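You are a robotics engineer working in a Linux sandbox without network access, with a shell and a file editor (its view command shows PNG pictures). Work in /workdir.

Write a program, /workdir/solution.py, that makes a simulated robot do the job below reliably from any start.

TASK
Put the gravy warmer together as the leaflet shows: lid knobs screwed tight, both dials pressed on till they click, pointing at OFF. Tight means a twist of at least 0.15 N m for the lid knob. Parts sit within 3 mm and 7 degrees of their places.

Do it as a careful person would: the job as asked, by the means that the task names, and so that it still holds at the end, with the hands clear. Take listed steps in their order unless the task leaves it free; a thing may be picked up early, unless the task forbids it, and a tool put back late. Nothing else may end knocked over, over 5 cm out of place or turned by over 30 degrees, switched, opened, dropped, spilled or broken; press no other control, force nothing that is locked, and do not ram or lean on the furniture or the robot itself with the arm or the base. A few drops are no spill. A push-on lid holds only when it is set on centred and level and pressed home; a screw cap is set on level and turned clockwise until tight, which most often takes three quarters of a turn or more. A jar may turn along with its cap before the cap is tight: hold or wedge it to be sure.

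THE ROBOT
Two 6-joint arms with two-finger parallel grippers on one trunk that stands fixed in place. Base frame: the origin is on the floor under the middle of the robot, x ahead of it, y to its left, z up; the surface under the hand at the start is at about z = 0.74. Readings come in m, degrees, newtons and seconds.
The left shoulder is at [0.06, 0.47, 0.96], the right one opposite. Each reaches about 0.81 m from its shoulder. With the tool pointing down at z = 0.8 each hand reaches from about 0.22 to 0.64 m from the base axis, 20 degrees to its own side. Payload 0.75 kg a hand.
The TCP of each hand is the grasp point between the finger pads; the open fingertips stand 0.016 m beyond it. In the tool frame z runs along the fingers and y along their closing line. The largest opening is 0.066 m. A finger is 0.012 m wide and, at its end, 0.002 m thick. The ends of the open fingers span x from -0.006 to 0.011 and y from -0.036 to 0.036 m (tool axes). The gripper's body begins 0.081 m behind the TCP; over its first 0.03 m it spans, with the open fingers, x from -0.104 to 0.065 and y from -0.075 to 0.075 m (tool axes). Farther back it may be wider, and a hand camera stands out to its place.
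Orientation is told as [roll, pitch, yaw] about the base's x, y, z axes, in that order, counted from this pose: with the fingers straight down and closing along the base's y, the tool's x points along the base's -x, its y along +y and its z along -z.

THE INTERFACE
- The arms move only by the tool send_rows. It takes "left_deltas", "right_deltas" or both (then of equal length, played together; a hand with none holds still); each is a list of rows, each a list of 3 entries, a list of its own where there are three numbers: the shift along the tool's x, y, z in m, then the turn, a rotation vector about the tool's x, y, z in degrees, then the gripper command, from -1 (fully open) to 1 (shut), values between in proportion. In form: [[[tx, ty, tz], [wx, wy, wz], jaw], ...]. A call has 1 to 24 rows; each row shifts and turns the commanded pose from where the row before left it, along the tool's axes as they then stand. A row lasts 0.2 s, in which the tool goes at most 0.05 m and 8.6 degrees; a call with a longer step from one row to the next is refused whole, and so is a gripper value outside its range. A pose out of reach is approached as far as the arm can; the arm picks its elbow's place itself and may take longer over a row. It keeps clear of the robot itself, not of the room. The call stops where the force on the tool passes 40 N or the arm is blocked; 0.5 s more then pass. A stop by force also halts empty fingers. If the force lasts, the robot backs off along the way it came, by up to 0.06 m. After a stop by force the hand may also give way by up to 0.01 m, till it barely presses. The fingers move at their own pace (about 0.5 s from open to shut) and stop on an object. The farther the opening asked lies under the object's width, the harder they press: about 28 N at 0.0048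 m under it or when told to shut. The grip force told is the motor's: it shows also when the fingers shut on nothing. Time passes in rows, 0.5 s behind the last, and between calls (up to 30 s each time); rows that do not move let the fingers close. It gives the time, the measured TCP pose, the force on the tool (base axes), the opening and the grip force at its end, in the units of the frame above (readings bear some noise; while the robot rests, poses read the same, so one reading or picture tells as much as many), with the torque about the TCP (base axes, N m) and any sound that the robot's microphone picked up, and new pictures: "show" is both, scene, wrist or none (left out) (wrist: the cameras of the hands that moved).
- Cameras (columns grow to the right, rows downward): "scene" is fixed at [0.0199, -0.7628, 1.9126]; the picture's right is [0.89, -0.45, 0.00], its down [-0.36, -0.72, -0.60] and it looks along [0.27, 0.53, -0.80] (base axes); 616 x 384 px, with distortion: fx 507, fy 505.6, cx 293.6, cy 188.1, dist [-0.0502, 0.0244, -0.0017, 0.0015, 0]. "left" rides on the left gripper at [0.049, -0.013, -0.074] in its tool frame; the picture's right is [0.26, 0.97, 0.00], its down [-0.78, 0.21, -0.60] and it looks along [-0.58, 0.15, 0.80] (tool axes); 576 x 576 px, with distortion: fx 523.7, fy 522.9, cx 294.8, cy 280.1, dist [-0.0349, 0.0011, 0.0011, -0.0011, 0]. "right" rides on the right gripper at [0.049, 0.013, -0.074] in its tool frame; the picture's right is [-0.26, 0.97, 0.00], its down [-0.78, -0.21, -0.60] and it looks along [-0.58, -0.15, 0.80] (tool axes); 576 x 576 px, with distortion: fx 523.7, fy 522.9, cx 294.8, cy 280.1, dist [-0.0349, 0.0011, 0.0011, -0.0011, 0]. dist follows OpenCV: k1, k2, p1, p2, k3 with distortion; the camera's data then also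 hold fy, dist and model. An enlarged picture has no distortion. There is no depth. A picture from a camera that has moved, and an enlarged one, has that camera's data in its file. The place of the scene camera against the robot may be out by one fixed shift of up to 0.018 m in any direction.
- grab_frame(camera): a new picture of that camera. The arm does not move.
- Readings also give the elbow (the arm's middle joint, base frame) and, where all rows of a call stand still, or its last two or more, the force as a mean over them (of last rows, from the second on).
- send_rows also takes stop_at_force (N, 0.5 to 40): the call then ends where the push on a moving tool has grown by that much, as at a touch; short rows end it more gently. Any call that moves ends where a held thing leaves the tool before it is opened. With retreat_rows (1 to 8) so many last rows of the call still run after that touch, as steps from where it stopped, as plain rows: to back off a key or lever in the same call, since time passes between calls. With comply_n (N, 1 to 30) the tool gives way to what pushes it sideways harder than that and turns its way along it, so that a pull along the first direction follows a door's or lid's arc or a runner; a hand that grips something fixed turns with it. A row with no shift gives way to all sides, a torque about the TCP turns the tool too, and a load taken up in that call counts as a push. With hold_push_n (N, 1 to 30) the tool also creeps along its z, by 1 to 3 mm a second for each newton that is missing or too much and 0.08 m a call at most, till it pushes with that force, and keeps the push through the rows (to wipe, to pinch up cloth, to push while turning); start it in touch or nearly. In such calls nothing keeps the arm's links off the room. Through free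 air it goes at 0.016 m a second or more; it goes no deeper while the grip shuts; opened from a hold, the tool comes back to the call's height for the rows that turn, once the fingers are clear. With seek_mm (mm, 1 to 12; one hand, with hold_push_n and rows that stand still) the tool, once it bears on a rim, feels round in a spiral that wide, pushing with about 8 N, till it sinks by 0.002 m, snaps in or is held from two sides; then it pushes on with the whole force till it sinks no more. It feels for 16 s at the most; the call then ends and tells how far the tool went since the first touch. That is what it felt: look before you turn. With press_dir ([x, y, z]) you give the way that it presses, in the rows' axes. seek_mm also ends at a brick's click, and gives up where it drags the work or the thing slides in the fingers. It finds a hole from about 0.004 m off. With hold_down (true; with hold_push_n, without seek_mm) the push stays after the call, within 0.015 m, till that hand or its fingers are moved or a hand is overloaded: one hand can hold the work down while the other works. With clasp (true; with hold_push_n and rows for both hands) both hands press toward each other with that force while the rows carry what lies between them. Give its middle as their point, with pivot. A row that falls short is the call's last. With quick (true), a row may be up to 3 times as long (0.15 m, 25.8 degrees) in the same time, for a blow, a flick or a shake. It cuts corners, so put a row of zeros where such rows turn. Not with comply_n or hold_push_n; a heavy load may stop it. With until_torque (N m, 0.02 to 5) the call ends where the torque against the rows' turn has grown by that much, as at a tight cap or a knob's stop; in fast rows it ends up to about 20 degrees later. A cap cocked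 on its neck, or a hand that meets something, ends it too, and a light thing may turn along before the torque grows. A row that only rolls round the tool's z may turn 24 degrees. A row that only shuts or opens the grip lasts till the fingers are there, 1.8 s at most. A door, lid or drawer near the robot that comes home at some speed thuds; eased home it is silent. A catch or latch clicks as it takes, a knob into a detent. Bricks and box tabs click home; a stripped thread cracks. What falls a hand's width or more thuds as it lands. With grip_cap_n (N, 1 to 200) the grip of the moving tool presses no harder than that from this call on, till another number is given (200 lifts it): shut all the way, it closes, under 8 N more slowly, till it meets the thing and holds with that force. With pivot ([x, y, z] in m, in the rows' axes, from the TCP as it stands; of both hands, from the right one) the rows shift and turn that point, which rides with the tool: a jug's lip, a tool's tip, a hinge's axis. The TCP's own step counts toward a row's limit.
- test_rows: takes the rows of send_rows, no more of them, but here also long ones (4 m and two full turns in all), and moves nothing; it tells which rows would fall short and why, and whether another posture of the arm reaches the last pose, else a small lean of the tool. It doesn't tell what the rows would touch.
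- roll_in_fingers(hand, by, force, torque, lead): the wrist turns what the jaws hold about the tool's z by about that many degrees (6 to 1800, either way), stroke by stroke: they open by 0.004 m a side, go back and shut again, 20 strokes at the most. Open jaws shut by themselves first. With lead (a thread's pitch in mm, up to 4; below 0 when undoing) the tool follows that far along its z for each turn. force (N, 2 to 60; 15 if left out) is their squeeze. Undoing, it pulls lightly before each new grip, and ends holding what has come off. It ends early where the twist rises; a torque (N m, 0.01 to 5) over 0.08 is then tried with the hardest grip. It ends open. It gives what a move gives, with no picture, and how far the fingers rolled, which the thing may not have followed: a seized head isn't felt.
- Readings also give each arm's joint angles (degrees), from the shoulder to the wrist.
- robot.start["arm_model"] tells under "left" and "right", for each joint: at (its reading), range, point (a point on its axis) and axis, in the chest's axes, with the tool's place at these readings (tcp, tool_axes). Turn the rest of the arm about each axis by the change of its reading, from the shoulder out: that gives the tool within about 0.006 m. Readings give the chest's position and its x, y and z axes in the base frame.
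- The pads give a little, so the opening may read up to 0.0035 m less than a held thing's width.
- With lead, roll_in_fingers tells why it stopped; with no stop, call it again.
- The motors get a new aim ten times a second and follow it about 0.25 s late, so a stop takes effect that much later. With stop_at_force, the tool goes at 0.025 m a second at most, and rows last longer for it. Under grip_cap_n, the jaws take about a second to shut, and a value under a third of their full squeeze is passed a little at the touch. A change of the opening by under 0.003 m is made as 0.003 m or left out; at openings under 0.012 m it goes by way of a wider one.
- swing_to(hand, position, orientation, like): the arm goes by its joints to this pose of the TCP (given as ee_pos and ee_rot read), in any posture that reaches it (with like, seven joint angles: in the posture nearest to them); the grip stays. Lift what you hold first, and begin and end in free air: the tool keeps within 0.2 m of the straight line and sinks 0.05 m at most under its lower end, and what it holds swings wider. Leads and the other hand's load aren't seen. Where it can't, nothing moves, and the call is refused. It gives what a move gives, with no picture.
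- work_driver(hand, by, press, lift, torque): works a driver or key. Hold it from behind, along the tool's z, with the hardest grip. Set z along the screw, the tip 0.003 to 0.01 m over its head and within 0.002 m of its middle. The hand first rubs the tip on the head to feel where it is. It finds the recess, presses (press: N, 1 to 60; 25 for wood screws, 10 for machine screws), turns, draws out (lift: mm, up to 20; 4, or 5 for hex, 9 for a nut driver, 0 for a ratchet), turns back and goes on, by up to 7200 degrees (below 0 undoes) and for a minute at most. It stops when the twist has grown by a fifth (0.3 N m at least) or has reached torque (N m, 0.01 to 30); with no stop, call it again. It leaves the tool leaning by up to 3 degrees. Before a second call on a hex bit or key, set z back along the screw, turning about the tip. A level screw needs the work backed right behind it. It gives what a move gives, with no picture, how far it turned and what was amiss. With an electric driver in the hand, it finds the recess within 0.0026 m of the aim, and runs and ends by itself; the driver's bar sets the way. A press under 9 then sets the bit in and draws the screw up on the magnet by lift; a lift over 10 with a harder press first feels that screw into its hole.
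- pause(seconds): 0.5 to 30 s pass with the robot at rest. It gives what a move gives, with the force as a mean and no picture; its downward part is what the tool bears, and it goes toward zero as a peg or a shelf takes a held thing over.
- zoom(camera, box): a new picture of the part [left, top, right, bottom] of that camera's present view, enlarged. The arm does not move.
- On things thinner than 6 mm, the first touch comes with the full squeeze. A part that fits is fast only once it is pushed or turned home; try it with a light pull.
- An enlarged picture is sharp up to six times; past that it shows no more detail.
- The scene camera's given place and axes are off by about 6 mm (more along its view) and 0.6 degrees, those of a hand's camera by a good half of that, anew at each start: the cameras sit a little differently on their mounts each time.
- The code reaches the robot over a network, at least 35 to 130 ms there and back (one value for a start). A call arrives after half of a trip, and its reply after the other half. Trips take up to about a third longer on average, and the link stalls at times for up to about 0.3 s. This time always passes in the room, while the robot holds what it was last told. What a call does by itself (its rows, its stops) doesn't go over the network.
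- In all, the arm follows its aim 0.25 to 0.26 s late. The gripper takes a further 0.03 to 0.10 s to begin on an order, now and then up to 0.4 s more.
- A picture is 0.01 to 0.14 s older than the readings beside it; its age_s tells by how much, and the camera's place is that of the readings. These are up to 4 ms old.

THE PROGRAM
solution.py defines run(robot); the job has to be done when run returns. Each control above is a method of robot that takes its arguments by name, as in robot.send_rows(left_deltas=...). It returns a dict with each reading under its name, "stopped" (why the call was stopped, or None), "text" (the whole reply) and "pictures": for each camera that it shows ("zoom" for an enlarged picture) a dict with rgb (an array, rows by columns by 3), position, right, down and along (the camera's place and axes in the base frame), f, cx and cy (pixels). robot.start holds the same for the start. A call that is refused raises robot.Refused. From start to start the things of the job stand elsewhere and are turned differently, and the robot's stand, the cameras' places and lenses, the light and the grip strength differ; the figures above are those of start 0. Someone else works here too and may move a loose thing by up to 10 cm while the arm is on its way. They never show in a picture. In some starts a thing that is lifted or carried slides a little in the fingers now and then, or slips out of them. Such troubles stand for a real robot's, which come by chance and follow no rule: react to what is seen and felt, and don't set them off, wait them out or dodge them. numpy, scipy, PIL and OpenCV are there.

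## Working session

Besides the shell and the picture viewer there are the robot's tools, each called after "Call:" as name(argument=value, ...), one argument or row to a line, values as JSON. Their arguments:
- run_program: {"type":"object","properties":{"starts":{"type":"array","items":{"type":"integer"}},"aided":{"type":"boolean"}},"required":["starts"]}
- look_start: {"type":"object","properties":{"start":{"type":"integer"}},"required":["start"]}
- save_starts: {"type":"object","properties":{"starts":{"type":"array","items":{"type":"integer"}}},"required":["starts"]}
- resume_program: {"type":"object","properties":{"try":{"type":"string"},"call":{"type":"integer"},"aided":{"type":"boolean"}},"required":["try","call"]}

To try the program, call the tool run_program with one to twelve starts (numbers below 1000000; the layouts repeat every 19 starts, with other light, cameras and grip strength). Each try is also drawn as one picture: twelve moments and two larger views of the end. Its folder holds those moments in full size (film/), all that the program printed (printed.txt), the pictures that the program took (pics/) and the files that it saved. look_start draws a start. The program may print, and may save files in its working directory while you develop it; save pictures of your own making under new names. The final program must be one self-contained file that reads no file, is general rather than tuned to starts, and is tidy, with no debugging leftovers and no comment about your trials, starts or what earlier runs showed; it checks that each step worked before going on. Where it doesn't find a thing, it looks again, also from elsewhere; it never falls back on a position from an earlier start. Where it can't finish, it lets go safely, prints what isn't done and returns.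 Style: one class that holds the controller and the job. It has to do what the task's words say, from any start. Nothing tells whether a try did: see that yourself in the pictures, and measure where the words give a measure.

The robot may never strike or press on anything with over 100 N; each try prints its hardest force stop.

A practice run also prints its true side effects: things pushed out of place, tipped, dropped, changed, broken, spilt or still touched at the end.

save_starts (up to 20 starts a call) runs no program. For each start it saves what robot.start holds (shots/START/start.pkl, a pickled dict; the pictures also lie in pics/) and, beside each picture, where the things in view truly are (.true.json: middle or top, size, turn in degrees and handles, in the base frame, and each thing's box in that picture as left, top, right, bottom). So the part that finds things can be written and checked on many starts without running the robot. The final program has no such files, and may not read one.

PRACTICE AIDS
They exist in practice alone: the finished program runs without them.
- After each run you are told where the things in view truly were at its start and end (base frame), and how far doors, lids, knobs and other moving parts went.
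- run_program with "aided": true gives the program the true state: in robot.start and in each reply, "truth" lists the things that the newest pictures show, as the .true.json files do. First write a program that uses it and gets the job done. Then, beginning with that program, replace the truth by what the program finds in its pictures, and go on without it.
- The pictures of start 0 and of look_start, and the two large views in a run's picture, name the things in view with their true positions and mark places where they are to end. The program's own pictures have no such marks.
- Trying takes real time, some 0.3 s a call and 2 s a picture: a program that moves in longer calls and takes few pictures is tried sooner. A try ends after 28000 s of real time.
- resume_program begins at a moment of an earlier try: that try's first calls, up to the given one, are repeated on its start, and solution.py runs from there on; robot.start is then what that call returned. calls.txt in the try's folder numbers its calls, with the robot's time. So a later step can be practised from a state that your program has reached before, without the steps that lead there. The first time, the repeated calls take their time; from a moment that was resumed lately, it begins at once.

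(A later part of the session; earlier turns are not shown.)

View /workdir/v/a.png

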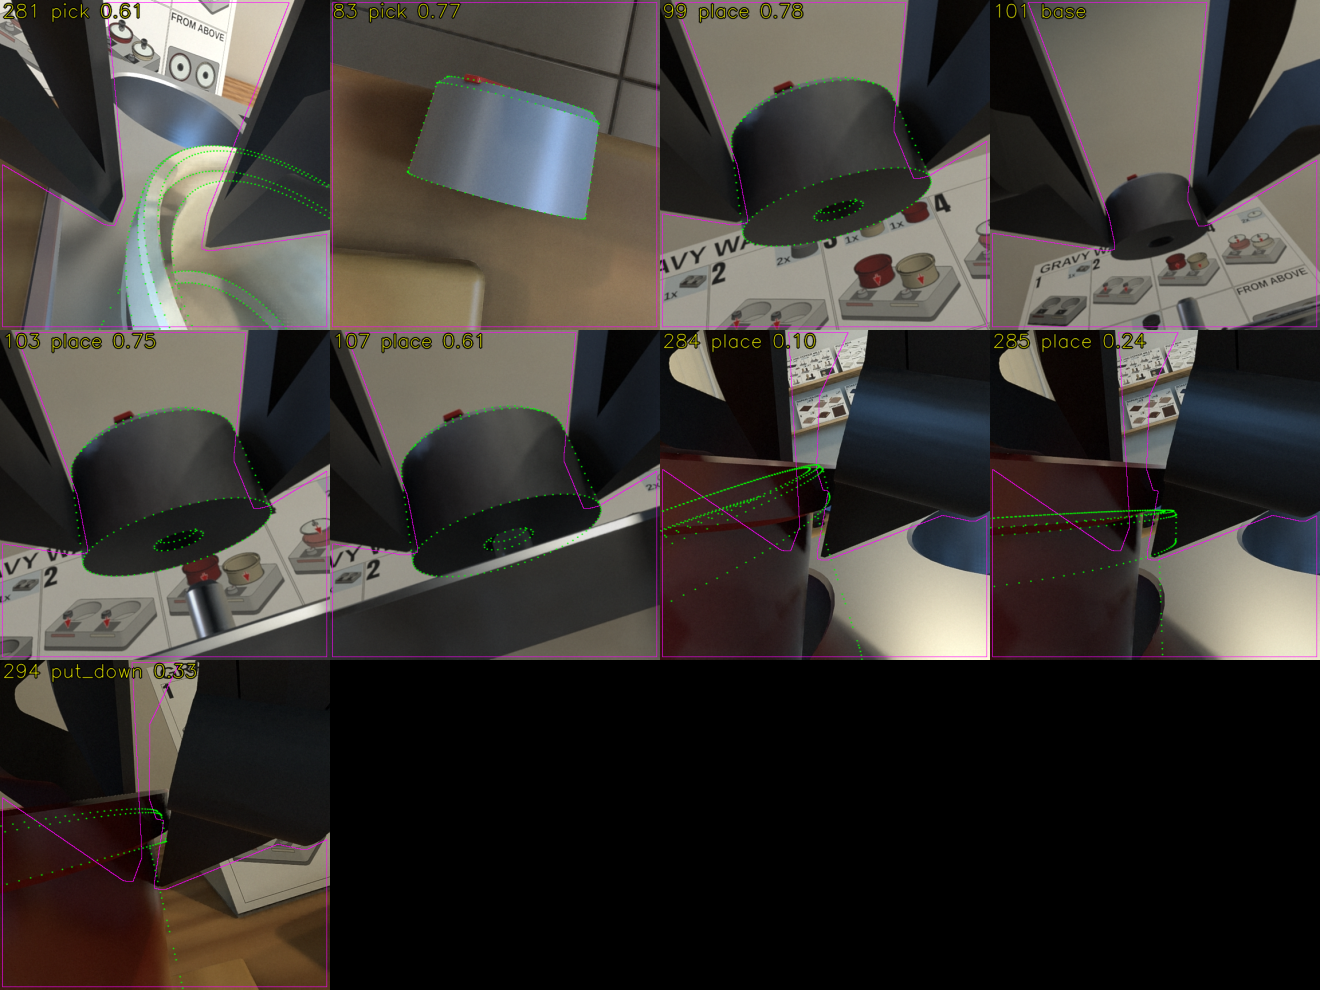

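```bash
cd /workdir && ls && wc src/* && cat src/a_geometry.py src/c_things.py
```

```text
__pycache__
dev
pics
runs
shots
solution.py
src
src_old
start0
v
  212  1225  8371 src/a_geometry.py
  252  1737 13493 src/b_vision.py
  176  1376 10067 src/c_things.py
  264  1729 14911 src/d_motion.py
  252  1633 14395 src/e_looking.py
  221  1376 11824 src/f_handling.py
  284  1657 14607 src/g_job.py
    4     3    50 src/z_run.py
 1665 10736 87718 total
"""Puts the gravy warmer together in the leaflet's order: dials, crocks, lids, collars, knobs.

Lengths are millimetres, angles degrees, and a pose is a 4 x 4 matrix. Everything is found with the
hand cameras by fitting edge models; the warmer's top is the landmark that calibrates both arms.
"""
from contextlib import suppress
from itertools import product
from types import SimpleNamespace as Record

import cv2
import numpy as np
from scipy import ndimage
from scipy.spatial.transform import Rotation

# ---------------------------------------------------------------- geometry

UP = np.array([0.0, 0.0, 1.0])
norm = np.linalg.norm


def unit(v):
    return v / np.maximum(norm(v, axis=-1, keepdims=True), 1e-12)


def wrap(angle):
    return (angle + 180.0) % 360.0 - 180.0


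def heading(v):
    return np.degrees(np.arctan2(v[1], v[0]))


def angle_between(a, b):
    return np.degrees(np.arccos(np.clip(unit(a) @ unit(b), -1, 1)))


def shift(x=0.0, y=0.0, z=0.0):
    pose = np.eye(4)
    pose[:3, 3] = x, y, z
    return pose


def turn(x=0.0, y=0.0, z=0.0):
    """The pose that turns by the rotation vector (x, y, z)."""
    pose = np.eye(4)
    pose[:3, :3] = cv2.Rodrigues(np.radians([float(x), float(y), float(z)]))[0]
    return pose


def twist(v):
    """The pose of a six-vector: rotation vector, then shift."""
    return placed(turn(*v[:3]), v[3:])


def untwist(pose):
    return np.r_[np.degrees(Rotation.from_matrix(pose[:3, :3]).as_rotvec()), pose[:3, 3]]


def placed(pose, point):
    """The same orientation at another point."""
    pose = pose.copy()
    pose[:3, 3] = point
    return pose


def inverse(pose):
    out = np.eye(4)
    out[:3, :3] = pose[:3, :3].T
    out[:3, 3] = -pose[:3, 3] @ pose[:3, :3]
    return out


def apply(pose, points):
    return np.asarray(points) @ pose[:3, :3].T + pose[:3, 3]


def apply_each(poses, points):
    return points @ poses[:, :3, :3].transpose(0, 2, 1) + poses[:, None, :3, 3]


def tilt(pose):
    return angle_between(pose[:3, 2], UP)


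def blend(a, b, share):
    """The pose part way along the straight line from a to b."""
    return a @ twist(untwist(inverse(a) @ b) * share)


def aligned(pose, axis):
    """The pose, tipped about its origin the shortest way until its z lies along the axis."""
    hinge = np.cross(pose[:3, 2], axis)
    hinge = unit(hinge) if norm(hinge) > 1e-9 else pose[:3, 0]
    return placed(turn(*hinge * angle_between(pose[:3, 2], axis)) @ pose, pose[:3, 3])


def eased(rows):
    """Shares of a way that start and end gently, with steps no longer than one part in so many rows."""
    shares = np.linspace(0, 1, max(2, int(np.ceil(rows * 1.5))) + 1)[1:]
    return shares ** 2 * (3 - 2 * shares)


def jacobian(function, at, step=1e-2):
    base = function(at)
    return np.array([(function(at + d) - base) / step for d in np.eye(len(at)) * step]).T


# ---------------------------------------------------------------- arm and hand

UPPER_ARM, FOREARM, HAND = (59.6, 0.0, 300.0), 300.0, 199.7
JOINT_LOW = np.array([-120.0, -60.0, 30.0, -150.0, 14.0, -168.0])
JOINT_HIGH = np.array([120.0, 67.0, 150.0, 150.0, 120.0, 168.0])
JOINT_STIFFNESS = np.array([2.8, 4.3, 6.3, 1.0, 2.4, 1.0])      # N m per degree
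OPENING = 66.0
FINGERTIPS = np.array([2.1, 0.0, 16.1])
FINGERS_DOWN = np.diag([-1.0, 1.0, -1.0, 1.0])

# One finger in the tool frame, y counted outward from its gripping face.
FINGER_OUTLINE = np.array([[14.6, 19.7, -23.2], [7.06, 1.7, 16.1], [7.06, 0, 16.1], [-2.9, 0, 16.1], [-30.5, 7.6, -60]])
FINGER_SOLIDS = (
    np.array([[7.06, 0, 16.1], [7.06, 1.7, 16.1], [-2.9, 0, 16.1], [-2.9, 1.7, 16.1], [17.9, 5.6, -40],
              [17.9, 27.4, -40], [-30.5, 7.6, -60], [-30.5, 30, -60], [18, 7.6, -60], [18, 30, -60]]),
    np.array([[x, y, z] for y in (6.0, 25.0) for x, z in ((18, -38), (26, -46), (29, -53), (28, -61), (12, -61))]))

# The rest of the hand as boxes (x, y and z ranges): rail, camera, cable housing, motor.
HAND_BOXES = (((-18, 24), (-75, 75), (-100, -62)), ((40, 66), (-28, 28), (-98, -72)),
              ((-104, -18), (-25, 25), (-125, -81)), ((-32, 32), (-36, 36), (-230, -100)))


def links(arm, q):
    """The frames at the six joints and the tool's pose."""
    waist = shift(*arm.shoulder) @ turn(z=q[0])
    shoulder = waist @ turn(y=q[1])
    elbow = shoulder @ shift(*UPPER_ARM) @ turn(y=q[2])
    forearm = elbow @ shift(z=FOREARM) @ turn(z=q[3])
    wrist = forearm @ turn(y=q[4])
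    flange = wrist @ turn(z=q[5])
    return waist, shoulder, elbow, forearm, wrist, flange, flange @ shift(z=HAND)


def forward(arm, q):
    return links(arm, q)[-1]


def joints_for(arm, poses):
    """The joint angles that give tool poses, elbow up and wrist bent down; beyond its reach the arm points there."""
    x, y, z = np.moveaxis(poses[..., :3, 3] - HAND * poses[..., :3, 2] - arm.shoulder, -1, 0)
    reach, upper = np.clip(np.sqrt(x * x + y * y + z * z), 100, 604), norm(UPPER_ARM)
    crank = np.arctan2(UPPER_ARM[0], UPPER_ARM[2])
    rise = np.arccos((reach ** 2 + upper ** 2 - FOREARM ** 2) / (2 * reach * upper))
    bend = np.arccos((reach ** 2 - upper ** 2 - FOREARM ** 2) / (2 * upper * FOREARM))
    waist, shoulder, elbow = np.arctan2(y, x), np.arctan2(np.hypot(x, y), z) - rise - crank, bend + crank
    m = Rotation.from_euler('zy', -np.stack([waist, shoulder + elbow], -1)).as_matrix() @ poses[..., :3, :3]
    return np.degrees(np.stack([waist, shoulder, elbow, np.arctan2(m[..., 1, 2], m[..., 0, 2]),
                                np.arccos(np.clip(m[..., 2, 2], -1, 1)), np.arctan2(m[..., 2, 1], -m[..., 2, 0])], -1))


def rows_between(arm, start, end):
    """How many rows it takes at least to move all joints evenly from some angles to others."""
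    poses = [forward(arm, q) for q in np.linspace(start, end, 6)]
    steps = np.array([untwist(inverse(a) @ b) for a, b in zip(poses, poses[1:])])
    return max(norm(steps[:, :3], axis=1).sum() / 7.5, norm(steps[:, 3:], axis=1).sum() / 42, abs(end - start).max() / 9)


def motion_per_joint(arm, q, point):
    """Columns: how the tool turns and a point on it shifts for one degree of each joint."""
    frames = links(arm, q)[:6]
    axes = np.array([f[:3, k] for f, k in zip(frames, (2, 1, 1, 2, 1, 2))])
    levers = point - np.array([f[:3, 3] for f in frames])
    return np.r_[axes.T, np.radians(np.cross(axes, levers)).T]


def friction_band(q):
    """How far each joint's command leads its reading: the middle of the band in which it sticks, and half its width."""
    angles = np.radians([q[1] + 11.2, q[1] + q[2], q[3], q[4]])
    (upper, fore, roll, pitch), (_, fore_cos, roll_cos, pitch_cos) = np.sin(angles), np.cos(angles)
    load = 0.82 * upper + 0.5 * fore + 0.1 * (fore * pitch_cos + fore_cos * pitch * roll_cos)
    droop = fore_cos * pitch + fore * pitch_cos * roll_cos
    return (np.array([0.0, -0.45 - load, -0.33, 0.8 * fore * pitch * roll, -0.03 - 0.4 * droop, 0.0]),
            np.array([0.13, 0.15 + load, 0.5, 0.18, 0.2, 0.22]))


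def hand_pose(azimuth, lean, point=(0, 0, 0)):
    """The tool with a level closing line, its fingers leaning from straight down toward the azimuth."""
    return shift(*point) @ turn(z=azimuth) @ turn(y=-lean) @ FINGERS_DOWN


def backed(tool):
    """The pose from which the hand closes in on a grasp, and to which it draws back."""
    return shift(z=18) @ tool @ shift(z=-38)


def finger_points(points, side, width):
    return (points + [0, width / 2, 0]) * [1, side, 1]


def hand_points(width):
    """Points spread over the hand at this opening."""
    finger = np.array([[x, y, 16.1 - up] for up in (0, 6, 14, 26, 40, 56, 76)
                       for x in (-2.9 - 0.36 * up, 7.1 + 0.2 * up) for y in (0.1 * up, min(30, 1.7 + 0.46 * up))])
    boxes = [list(product(*[np.linspace(low, high, (high - low) // 28 + 2) for low, high in box])) for box in HAND_BOXES]
    return np.vstack([finger_points(finger, side, width) for side in (1, -1)] + boxes)


def strain(q):
    """The cost of postures near the joints' limits or with a stretched elbow; infinite beyond the limits."""
    room = np.minimum(q - JOINT_LOW, JOINT_HIGH - q) / [15, 12, 15, 50, 20, 20]
    stretch = np.tan(np.radians(101 - np.clip(q[..., 2], 20, 101))) ** 2
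    cost = 3 * (np.maximum(0, 1 - room) ** 2).sum(-1) + 0.8 * stretch + (q[..., 5] / 200) ** 2
    return np.where(room.min(-1) > 0.1, cost, np.inf)


# ---------------------------------------------------------------- the things of the job

TABLE, BOARD, DECK = 740.0, 752.0, 822.0        # heights of the table, a board and the warmer's top
CLUTTER = 800.0                                 # height assumed for anything else that lies on the table
WORK_AREA = (170, -700), (820, 700)
MAP_CELL = 4.0
MAP = level_grid(TABLE + 8, (-200, -840), (1480, 840), MAP_CELL)
WARMER_HALF = np.array([150.0, 97.5, 41.0])
BOARD_HALF = np.array([150.0, 110.0, 6.0])
LEAFLET_HALF = np.array([96.5, 210.0, 132.5])
PLATE_HALF = np.array([34.85, 24.85, 0.0])

# Places on the warmer's top for the red and the cream crock's side. OFF lies toward +y of a dial.
SIDES = ('red', 'cream')
WELLS = [np.array([x, 22.9, 0.0]) for x in (-75.0, 75.0)]
SHAFTS = [np.array([x, -71.0, 0.0]) for x in (-75.0, 75.0)]
PLATES = [np.array([x, -69.0, 0.0]) for x in (-75.0, 75.0)]
WELL_RADIUS = 56.4
CORNERS = np.array([[-1, -1, 0], [1, -1, 0], [1, 1, 0], [-1, 1, 0], [-1, -1, 0]])
WARMER_EDGES = np.vstack([polyline(plate + CORNERS * PLATE_HALF, 2.0) for plate in PLATES]
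                         + [moved(shift(*well), circle(WELL_RADIUS, 0, 70)) for well in WELLS])

# The kinds of part in the leaflet's order. base: what it is set on; seat: its foot's height above the warmer's top when
# it is let go; sinks: how much lower it ends; entry: how far above the seat it first meets its base; grip: radius and
# height at which the fingers take it; width: of what they then hold; match: the share of its edges that has to show.
KINDS = {
    'dial': Record(base=None, seat=2.0, sinks=1.5, entry=9, grip=(0, 8.5, 3.5), width=29.5, weight=0, match=0.62, shape=lathe(
        (0, 13), (3.2, 13), (3.2, 1), (4.2, 0), (16, 0), (15, 16), (13.5, 17.5), (0, 17.5))),
    'crock': Record(base=None, seat=-47.0, sinks=5, entry=51, grip=(52, 56, 0), width=10.0, weight=3, match=0.36, shape=lathe(
        (0, 0), (52.7, 0), (54, 64.7), (60.5, 64.7), (61.2, 74.6), (60.3, 76), (56.9, 76), (55.5, 67.1), (49.4, 67.1),
        (48.1, 8.4), (44.1, 4.3), (0, 4.3))),
    'lid': Record(base='crock', seat=16.0, sinks=0, entry=11, grip=(0, 18, 1.5), width=17.0, weight=1, match=0.5, shape=lathe(
        (0, 10), (50, 2), (50, 0), (52.8, 0), (54, 6.1), (49.8, 7.3), (49.7, 7.1), (9, 13.5), (9, 22), (8, 23), (3, 23),
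        (3, 40.4), (2, 41.4), (0, 41.4))),
    'collar': Record(base='lid', seat=38.5, sinks=0, entry=19, grip=(0, 5, 2.5), width=26.5, weight=0, match=0.62, shape=lathe(
        (3.5, 1), (4.6, 0), (14, 0), (14, 8), (12, 10), (3.5, 10), (3.5, 1))),
    'knob': Record(base='collar', seat=52.5, sinks=4, entry=5, grip=(0, 17, 1.5), width=32.3, weight=0, match=0.55, shape=lathe(
        (0, 9), (3.2, 9), (3.2, 1), (4.2, 0), (11, 0), (11, 8), (17, 12), (17, 22), (14, 25), (0, 26))),
}
TIGHT = 0.18            # N m beyond the arm's own friction
CROCK_ROLL = 17.0       # the fingers' slant at which a crock hangs level by its wall
REGRASP = 5.0           # the cost of setting a part down on its way
LEANS = np.arange(-45, 56, 5)
STEEP_LEANS = np.arange(70, 311, 15)
SPINS = np.array([turn(z=spin) for spin in range(0, 360, 10)])
SLACK = 20.0            # how much wider than a part the fingers open for it

# Where the hands look from, as azimuth, radius, lean and height.
WARMER_LOOKOUTS = ((-46, 380, 3, 1130), (-60, 380, 0, 1120), (-30, 400, 5, 1120), (-53, 300, 5, 1150), (-38, 330, 0, 1150))
TABLE_LOOKOUTS = ((-50, 200, -20, 1100), (-30, 280, -10, 1140), (-26, 440, 0, 1140), (-2, 400, -10, 1100),
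                  (6, 240, -20, 1100))


def holds(part):
    """The ways to hold a part, as its pose in the tool frame, and what each costs for a poor view of its seat."""
    radius, middle, rise = KINDS[part.kind].grip
    leans = LEANS if tilt(part.pose) < 60 else np.r_[LEANS, wrap(STEEP_LEANS)]
    ways, tools = list(product(sorted({-radius, radius}), leans)), []
    for aside, lean in ways:
        height = middle + np.interp(abs(lean), (0, 55, 125, 180), (rise, rise + 1.2, -rise - 1.2, -rise))
        tools.append(shift(0, aside, height) @ turn(x=-np.sign(aside) * CROCK_ROLL) @ hand_pose(0, lean)
                     @ shift(-FINGERTIPS[0], 0, -12))
    return np.linalg.inv(tools), np.array([min(1, 0.4 * ((lean - 15) / 40) ** 2) for _, lean in ways])


def middle_of(part):
    return apply(part.pose, KINDS[part.kind].shape.middle)


def leeway(pose, point, lean, sideways, height):
    """The covariance of a round thing's twist if it may lean about one of its points, and that point may stray."""
    def strayed(v):
        return untwist(inverse(pose) @ shift(*v[3:]) @ pose @ shift(*point) @ turn(*v[:3]) @ shift(*-point))

    slopes = jacobian(strayed, np.zeros(6))
    return slopes @ variances(lean, lean, 0.01, sideways, sideways, height) @ slopes.T


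def rest_poses(kind, view, spot, ground):
    """The poses, with their leeway, in which a part seen toward a spot may lie on the ground; upright comes first."""
    shape = KINDS[kind].shape
    leans = ((0, 1), (33, 6), (90, 8), (180, 1)) if shape.radius < 30 else ((0, 1), (13, 5))
    for lean, count in leans:
        for azimuth in np.arange(count) * 360 / count:
            pose = turn(z=azimuth) @ turn(y=lean) @ shift(*-shape.middle)
            level = UP * (ground - cage(shape, pose)[:, 2].min())
            pose = shift(*on_plane(view, project(view, spot), level)) @ pose
            yield pose, leeway(pose, shape.middle, 1.5 if count == 1 else min(12, lean / 2), 3 + shape.radius / 7, 7)


def colour_logs(rgb):
    return np.moveaxis(np.log(rgb.astype(np.float32) + 6), -1, 0)


def redness(rgb):
    red, green, blue = colour_logs(rgb)
    return red - green - 0.6 * np.maximum(0, green - blue)


def wood_colours(view):
    """Three layers: a tint that is high on wood however it is lit, a hue that is lower on a board, the clear view."""
    red, green, blue = colour_logs(cv2.GaussianBlur(view.rgb.astype(np.float32), (0, 0), 1.2))
    tint = np.maximum(0, red - blue - 2.5 * np.maximum(0, red - 2 * green + blue))
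    return np.dstack([tint, (red - green) / np.maximum(red - blue, 0.1), view.clear])


def odd_spots(view, radius, z, least):
    """Places at this height where a patch of that radius stands out from the wood round it, clearest first."""
    places = level_grid(z, *WORK_AREA, radius / 5)
    flat = sample(wood_colours(view), project(view, places))
    tint, _, clear = cv2.GaussianBlur(flat, (0, 0), 1.3).transpose(2, 0, 1)
    steps = np.round(circle(7.3, 0, 12)[:, :2]).astype(int)
    ring = np.sort([np.roll(np.where(clear > 0.9, tint, 0), step, (0, 1)) for step in steps], axis=0)
    inner = cv2.dilate(tint, cv2.getStructuringElement(cv2.MORPH_ELLIPSE, (5, 5)))
    score = cv2.GaussianBlur(np.maximum(0, ring[:8] - inner).mean(0) * (clear > 0.99), (0, 0), 1.0)
    peaks = (score > least) & (score == cv2.dilate(score, np.ones((11, 11))))
    return places[peaks][np.argsort(-score[peaks])]


def dark_plates(view):
    """Poses at which the plane of the warmer's top shows a dark rectangle of a dial plate's size, best first."""
    image = np.dstack([np.log(view.rgb.mean(2) + 10), view.clear]).astype(np.float32)
    places = level_grid(DECK, (140, -320), (820, 360), 2.0)
    flat = sample(image, project(view, places))
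    return rectangles(flat[..., 0], flat[..., 1], places, PLATE_HALF, 6)[:3]


def pointer_turn(view, pose):
    """The angle from a dial's y axis to its red pointer, or None if it does not show in full."""
    angles, radii = np.arange(-180, 180, 0.5), np.arange(5, 12.1, 0.5)
    rays = np.c_[-np.sin(np.radians(angles)), np.cos(np.radians(angles)), 0 * angles]
    pixels = project(view, apply(pose, rays[:, None] * radii[:, None] + [0, 0, 17.85]))
    red, clear = redness(sample(view.rgb, pixels)), sample(view.clear, pixels) > 0
    red = (red - np.median(red)) * clear
    profile = ndimage.gaussian_filter1d(red.mean(1), 8, mode='wrap')
    off = wrap(angles - angles[profile.argmax()])[:, None]
    aside = np.radians(abs(off)) * radii
    bar = (red > 0.5 * profile.max()) & (aside < 4)
    width = np.radians(bar.sum(0) / 2) * radii
    whole = (width > 2.3) & (width < 5.5) & (clear | (aside > 3)).all(0)
    if profile.max() < 0.25 or whole.sum() < 5:
        return None
    return angles[profile.argmax()] + np.median((bar * off).sum(0)[whole] / bar.sum(0)[whole])


def wood_from_above(view):
    return sample(wood_colours(view), project(view, MAP))


def map_table(sheets, known):
    """Finds the boards, the leaflet's stand, the table's extent and other clutter; known(points) tells what is none."""
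    places, (tints, hues, clear) = MAP, np.moveaxis(np.array(sheets), -1, 0)
    unknown = ~np.array([known(row) for row in places])
    tints, seen = tints * (clear > 0.99), (clear > 0.99).any(0)
    tint = tints.max(0)
    wooden = tints > 0.55 * np.percentile(tint[seen], 85)
    hue = (hues * wooden).sum(0) / np.maximum(1, wooden.sum(0))
    wood = ndimage.binary_opening(wooden.any(0), iterations=3)
    labels = ndimage.label(wood)[0]
    areas, table = np.bincount(labels[wood]), np.zeros(wood.shape, np.uint8)
    cv2.fillConvexPoly(table, cv2.convexHull(np.argwhere(areas[labels.T] > areas.max() / 6)), 1)
    boards = [rectangles(hue, wood * (side * places[..., 1] > 0), places, BOARD_HALF, 2)[0] for side in (1, -1)]
    leaflet = rectangles(tint, table * unknown, places, LEAFLET_HALF, 3)[0]
    leaflet = leaflet @ turn(z=180 * (leaflet[0, 0] < 0)) @ shift(-LEAFLET_HALF[0]) @ turn(y=12)
    boxes = [(board @ shift(z=-2), BOARD_HALF) for board in boards]
    boxes.append((leaflet @ shift(*LEAFLET_HALF * [1, 0, 1]), LEAFLET_HALF))
    clutter = ndimage.binary_opening(table & seen & ~wood & unknown, iterations=7)
    return Record(boxes=boxes, clutter=ndimage.distance_transform_edt(~clutter) * MAP_CELL,
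                  inland=ndimage.distance_transform_edt(table) * MAP_CELL)


def read_map(layer, points):
    cells = np.clip((points[..., :2] - MAP[0, 0, :2]) / MAP_CELL + 0.5, 0, len(layer) - 1).astype(int)
    return layer[cells[..., 1], cells[..., 0]]
```

```bash
cd /workdir && cat src/d_motion.py
```

```text
# ---------------------------------------------------------------- controller and job

class Setback(Exception):
    """A step did not work out; the job looks again and retries it."""


class WarmerAssembly:
    """Drives both arms and assembles the warmer."""

    def __init__(self, robot):
        self.robot = robot
        self.rng = np.random.default_rng(0)
        self.arms = [self.new_arm('left', 1, 0), self.new_arm('right', -1, 12)]
        # Estimated together: for each arm six joint offsets and the camera's seat, then the warmer's place and yaw.
        self.state = np.r_[np.zeros(24), 0, 0, DECK, 0]
        self.doubt = variances(*[0.8, 0.6, 0.8, 2, 1.5, 2.5, 0.3, 0.3, 0.3, 3, 3, 3.5] * 2, 1, 1, 0.3, 1)
        # A part's pose is None while it is missing; its station is the side of the warmer that it has been given to.
        self.parts = [Record(kind=kind, index=index, pose=None, station=None, pointer_seen=False, fast=False,
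                             lost_at=None, stance=None, twists=[]) for kind in KINDS for index in (0, 1)]
        self.table = None
        self.sounds = []
        self.read(robot.start)
        for arm in self.arms:
            arm.command = arm.q

    def new_arm(self, name, side, index):
        start = self.robot.start
        model, picture = start['arm_model'][name], start['pictures'][name]
        arm = Record(name=name, side=side, offsets=slice(index, index + 6), seat=slice(index + 6, index + 12),
                     shoulder=np.round((np.array(model['point'][1]) + start['chest position']) * 1000),
                     signs=np.array([-side, 1, 1, -side, 1, -side]),
                     lens=Record(focal=picture['f'], centre=np.array([picture['cx'], picture['cy']])),
                     jaw=-1.0, command=None, bias=np.zeros(6), drag=np.zeros(6), load=None, hold=None, parked=True)
        camera = shift(*picture['position'] * 1000)
        camera[:3, :3] = np.c_[picture['right'], picture['down'], picture['along']]
        arm.mount = twist(untwist(inverse(forward(arm, np.delete(model['at'], 2) * arm.signs)) @ camera))
        return arm

    # ------------------------------------------------------------ readings and true poses

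    def read(self, reply):
        for arm in self.arms:
            q = np.delete(reply[arm.name + '_joint angles'], 2) * arm.signs
            point = forward(arm, q)[:3, 3]
            slopes = motion_per_joint(arm, q, point)[3:]
            miss = np.array(reply[arm.name + '_ee_pos']) * 1000 - point
            arm.q = q + slopes.T @ np.linalg.solve(slopes @ slopes.T + 8 * np.eye(3), miss)
            arm.width = reply[arm.name + '_width'] * 1000
            arm.force, arm.torque = np.array(reply[arm.name + '_wrist_force']), np.array(reply[arm.name + '_torque'])
            if arm.load:
                arm.load.pose = self.tool(arm) @ arm.hold
        self.sounds.append(str(reply.get('heard')))
        return reply

    def tool(self, arm):
        return forward(arm, arm.q + self.state[arm.offsets])

    def camera_mount(self, arm, state=None):
        return arm.mount @ twist((self.state if state is None else state)[arm.seat])

    def warmer(self, state=None):
        x, y, z, yaw = (self.state if state is None else state)[24:]
        return shift(x, y, z) @ turn(z=yaw)

    def readings_for(self, arm, poses):
        """The joint readings at which the tool truly has these poses."""
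        return joints_for(arm, np.asarray(poses)) - self.state[arm.offsets]

    def revise(self, state):
        """Takes over a new estimate; what lies on the warmer goes along with it."""
        for part in self.lying():
            if self.on_warmer(part.pose):
                part.pose = self.warmer(state) @ inverse(self.warmer()) @ part.pose
        self.state = state

    # ------------------------------------------------------------ room to move

    def lying(self, but=None):
        """The parts whose place is known and that are in no hand."""
        return [part for part in self.parts
                if part.pose is not None and part is not but and all(part is not arm.load for arm in self.arms)]

    def on_warmer(self, pose):
        return (abs((inverse(self.warmer()) @ pose)[:2, 3]) < WARMER_HALF[:2]).all() and pose[2, 3] > BOARD + 12

    def boxes(self):
        return [(self.warmer() @ shift(z=-WARMER_HALF[2]), WARMER_HALF)] + (self.table.boxes if self.table else [])

    def gaps(self, points, parts):
        """How far points are from the table, from each fixed thing on it and from each of some parts."""
        gaps = [points[..., 2] - TABLE] + [box_gap(pose, half, points) for pose, half in self.boxes()]
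        for well in apply(self.warmer(), WELLS):
            inward = WELL_RADIUS + 16 - norm((points - well)[..., :2], axis=-1)
            gaps[1] = np.maximum(gaps[1], np.minimum(inward, points[..., 2] - well[2] + 10))
        if self.table:
            aside = read_map(self.table.clutter, points)
            gaps.append(np.hypot(aside, np.maximum(0, points[..., 2] - CLUTTER)))
        return np.array(gaps + [lathe_gap(KINDS[p.kind].shape, apply(inverse(p.pose), points)) for p in parts])

    def crowding(self, arm, tools, points, margins, parts):
        """For each tool pose, the cost of its points and the forearm coming nearer to things than their margins."""
        q = np.radians(joints_for(arm, tools)).T
        along = np.c_[np.sin(q[1] + q[2]) * np.cos(q[0]), np.sin(q[1] + q[2]) * np.sin(q[0]), np.cos(q[1] + q[2])]
        forearm = apply_each(tools, -HAND * UP[None]) - np.arange(0, 200, 60)[:, None] * along[:, None] - 45 * UP
        margins = np.r_[np.broadcast_to(margins, len(points)), np.full(4, 20.0)]
        room = (self.gaps(np.hstack([apply_each(tools, points), forearm]), parts) / margins).min(-1)
        return (10 * np.maximum(0, 1 - room) ** 2 + 0.5 * np.exp(-np.maximum(room, 0) / 1.5)).sum(0)

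    def pose_costs(self, arm, tools, width, margin, parts):
        """How awkward each tool pose is, for the joints and for room; infinite where it cannot be reached."""
        costs, points = strain(self.readings_for(arm, tools)), hand_points(width)
        reached = np.isfinite(costs)
        if reached.any():
            margins = margin + np.minimum(12, 0.13 * (16 - points[:, 2]))
            costs[reached] += self.crowding(arm, tools[reached], points, margins, parts)
        return costs

    # ------------------------------------------------------------ motion

    @staticmethod
    def lead(arm, q, sense=0.0, push=0.0):
        """How far the command has to lead the readings for joints that move in that sense, or rest where it is 0.

        push is the force with which the fingertips are to bear down; a held part's weight is allowed for.
        """
        push -= KINDS[arm.load.kind].weight if arm.load else 0
        levers = np.degrees(motion_per_joint(arm, q, apply(forward(arm, q), FINGERTIPS))[5]) / 1000
        middle, half = friction_band(q)
        return middle + arm.bias + sense * (half + arm.drag) - push * levers / JOINT_STIFFNESS

    def take_over(self, arm):
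        """Sets the arm's command outright to where it rests, so that the rows after it start from a known one."""
        command = arm.q + self.lead(arm, arm.q)
        pose = forward(arm, command)
        angles = Rotation.from_matrix((pose @ FINGERS_DOWN)[:3, :3]).as_euler('xyz', degrees=True)
        with suppress(self.robot.Refused):
            self.read(self.robot.swing_to(hand=arm.name, position=(pose[:3, 3] / 1000).tolist(),
                                          orientation=angles.tolist(), like=np.insert(command * arm.signs, 2, 0).tolist()))
            arm.command = command

    def send(self, arm, commands):
        """Plays joint commands as rows, slowly where the elbow is stretched: there its drag reads as a large force."""
        rows, pose = [], forward(arm, arm.command)
        for q in commands:
            whole = untwist(inverse(pose) @ forward(arm, q))
            elbow_pace = 0.9 + 0.16 * max(0, min(q[2], arm.command[2]) - 38)
            count = int(max(norm(whole[:3]) / 7.8, norm(whole[3:]) / 45.0, abs(q - arm.command)[2] / elbow_pace)) + 1
            for between in np.linspace(arm.command, q, count + 1)[1:]:
                step = untwist(inverse(pose) @ forward(arm, between))
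                rows.append([(step[3:] / 1000).tolist(), step[:3].tolist(), arm.jaw])
                pose = forward(arm, between)
            arm.command = q
        for first in range(0, len(rows), 24):
            try:
                reply = self.read(self.robot.send_rows(**{arm.name + '_deltas': rows[first:first + 24]}))
                trouble = reply['stopped'] or 'out of reach' in reply['text'] and 'out of reach'
            except self.robot.Refused as refusal:
                trouble = refusal
            if trouble:
                arm.command = arm.q
                self.take_over(arm)
                raise Setback(f'the {arm.name} arm was stopped: {trouble}')

    def follow(self, arm, path, push=0.0):
        """Leads the joints along a path of readings, and learns their friction from where a free move ends."""
        commands, first = [], arm.q
        sense = np.tanh(3 * (self.lead(arm, first, push=push) - self.lead(arm, first)))
        for before, q in zip([path[0] if push else first] + list(path), path):
            sense = np.where(abs(q - before) > 0.01, np.sign(q - before), sense)
            if not commands:
                commands.append(before + self.lead(arm, before, 0.8 * sense, 0.8 * push))
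            commands.append(q + self.lead(arm, q, sense, push))
        self.send(arm, commands)
        if not push:
            steady = (abs(arm.q - first) > 1.0) & (sense * (path[-1] - path[len(path) // 2]) > 0.3)
            miss = steady * np.clip(path[-1] - arm.q, -0.5, 0.5) * 0.08
            arm.bias, arm.drag = arm.bias + miss, np.maximum(arm.drag + sense * miss, -0.5 * friction_band(first)[1])

    def glide(self, arm, pose, pace=12.0, push=0.0):
        """Moves the tool along a straight line, as far as the joints allow; pace is the longest step of a row."""
        start, first = self.tool(arm), arm.q
        whole = untwist(inverse(start) @ pose)
        shares = eased(max(norm(whole[3:]), 5 * norm(whole[:3])) / pace)
        path = self.readings_for(arm, [blend(start, pose, share) for share in shares]).clip(JOINT_LOW, JOINT_HIGH)
        if abs(np.diff(np.r_[[first], path], axis=0)).max() > 30:
            raise Setback(f'the {arm.name} arm cannot go straight there')
        self.follow(arm, path, push)

    def settle(self, arm, pose, point=FINGERTIPS, within=(1.0, 1.5)):
        """Nudges single joints until a point of the tool is near enough its place: (sideways, in height)."""
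        goal, boost, last = apply(pose, point), np.zeros(6), np.zeros(6)
        weights = np.r_[np.full(3, 0.5), 1 / within[0], 1 / within[0], 1 / within[1]]
        for leniency in (1, 1, 1, 1.2, 1.4, 1.6, 1.9, 2.2, 2.6, 3, 3, 3):
            tool = self.tool(arm)
            miss = np.r_[untwist(pose @ inverse(tool))[:3], goal - apply(tool, point)] * weights
            if max(norm(miss[:3]), norm(miss[3:5]), abs(miss[5])) < leniency:
                return
            slopes, choices = motion_per_joint(arm, arm.q + self.state[arm.offsets], goal) * weights[:, None], []
            for free in ([0, 4], [0], [4], [1], [0, 1], [1, 4], [0, 1, 4], [0, 3, 4, 5], [0, 1, 3, 4, 5], range(6)):
                step, some = np.zeros(6), slopes[:, free]
                step[free] = np.linalg.solve(some.T @ some + 0.05 * np.eye(len(free)), some.T @ miss)
                fuss = (step != 0) @ [0.1, 0.2, 0.6, 0.1, 0.1, 0.05]
                choices.append((norm(slopes @ step - miss) ** 2 + fuss, step))
            step = min(choices, key=lambda choice: choice[0])[1]
            sense, before = np.sign(step), arm.q
            boost = np.where(sense == last, boost, 0)
            self.send(arm, [arm.q + step + self.lead(arm, arm.q, 0.9 * sense) + sense * boost])
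            stuck = sense * (arm.q - before) < 0.4 * abs(step)
            boost, last = np.where(stuck, boost + [0.05, 0.12, 0.12, 0.12, 0.1, 0.12], boost / 2), sense
        raise Setback(f'the {arm.name} hand does not get to its place')

    def set_jaws(self, arm, width):
        """Opens or shuts the fingers while the joints rest without strain."""
        rest = arm.q + self.lead(arm, arm.q)
        self.send(arm, [rest])
        arm.jaw = float(np.clip(1 - 2 * width / OPENING, -1, 1))
        self.send(arm, [rest] * 2)

    def arch(self, arm, goal, top):
        """The corners of a way to some readings that first rises to a height, as far as the arm can."""
        ends = np.array([forward(arm, q) for q in (arm.q, goal)])
        ends[:, 2, 3] = np.maximum(ends[:, 2, 3], top)
        return np.array([arm.q, *joints_for(arm, ends).clip(JOINT_LOW, JOINT_HIGH), goal])

    def travel(self, arm, pose):
        """Takes the tool to a pose by the lowest arch that keeps clear of everything, with the other arm parked."""
        for other in self.arms:
            if other is not arm:
                self.park(other)
        goal, points = self.readings_for(arm, pose).clip(JOINT_LOW, JOINT_HIGH), hand_points(arm.width)
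        if arm.load:
            points = np.r_[points, cage(KINDS[arm.load.kind].shape, arm.hold)]
        choices, level = [], max(pose[2, 3], self.tool(arm)[2, 3])
        for rise in (-300, 0, 35, 70, 110, 160, 220):
            corners = self.arch(arm, goal, level + rise)
            path = np.vstack([np.linspace(a, b, int(1.5 * rows_between(arm, a, b)) + 2)[1:]
                              for a, b in zip(corners, corners[1:])])
            tools = np.array([forward(arm, q + self.state[arm.offsets]) for q in path])
            costs = self.crowding(arm, tools, points, 30.0, self.lying())
            choices.append((np.maximum(0, costs - 1.5).sum() + max(0, rise + 35) / 50, corners))
            if costs.max() < 1.5:
                break
        corners = min(choices, key=lambda choice: choice[0])[1]
        slowness = 1 + 0.3 * KINDS[arm.load.kind].weight if arm.load else 1
        legs = [a + eased(slowness * rows_between(arm, a, b))[:, None] * (b - a)
                for a, b in zip(corners, corners[1:]) if abs(b - a).max() > 0.1]
        arm.parked = False
        for leg in legs:
            self.follow(arm, leg)

    def approach(self, arm, pose):
        """Travels to a pose in free air from which fine work begins."""
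        self.travel(arm, pose)
        self.take_over(arm)

    def park(self, arm):
        if not arm.parked:
            self.travel(arm, hand_pose(0, 0, [330, arm.shoulder[1], 1050]))
            arm.parked = True

    def withdraw(self, arm):
        """Draws the fingers back and up from what they are round."""
        self.glide(arm, backed(self.tool(arm)))
```

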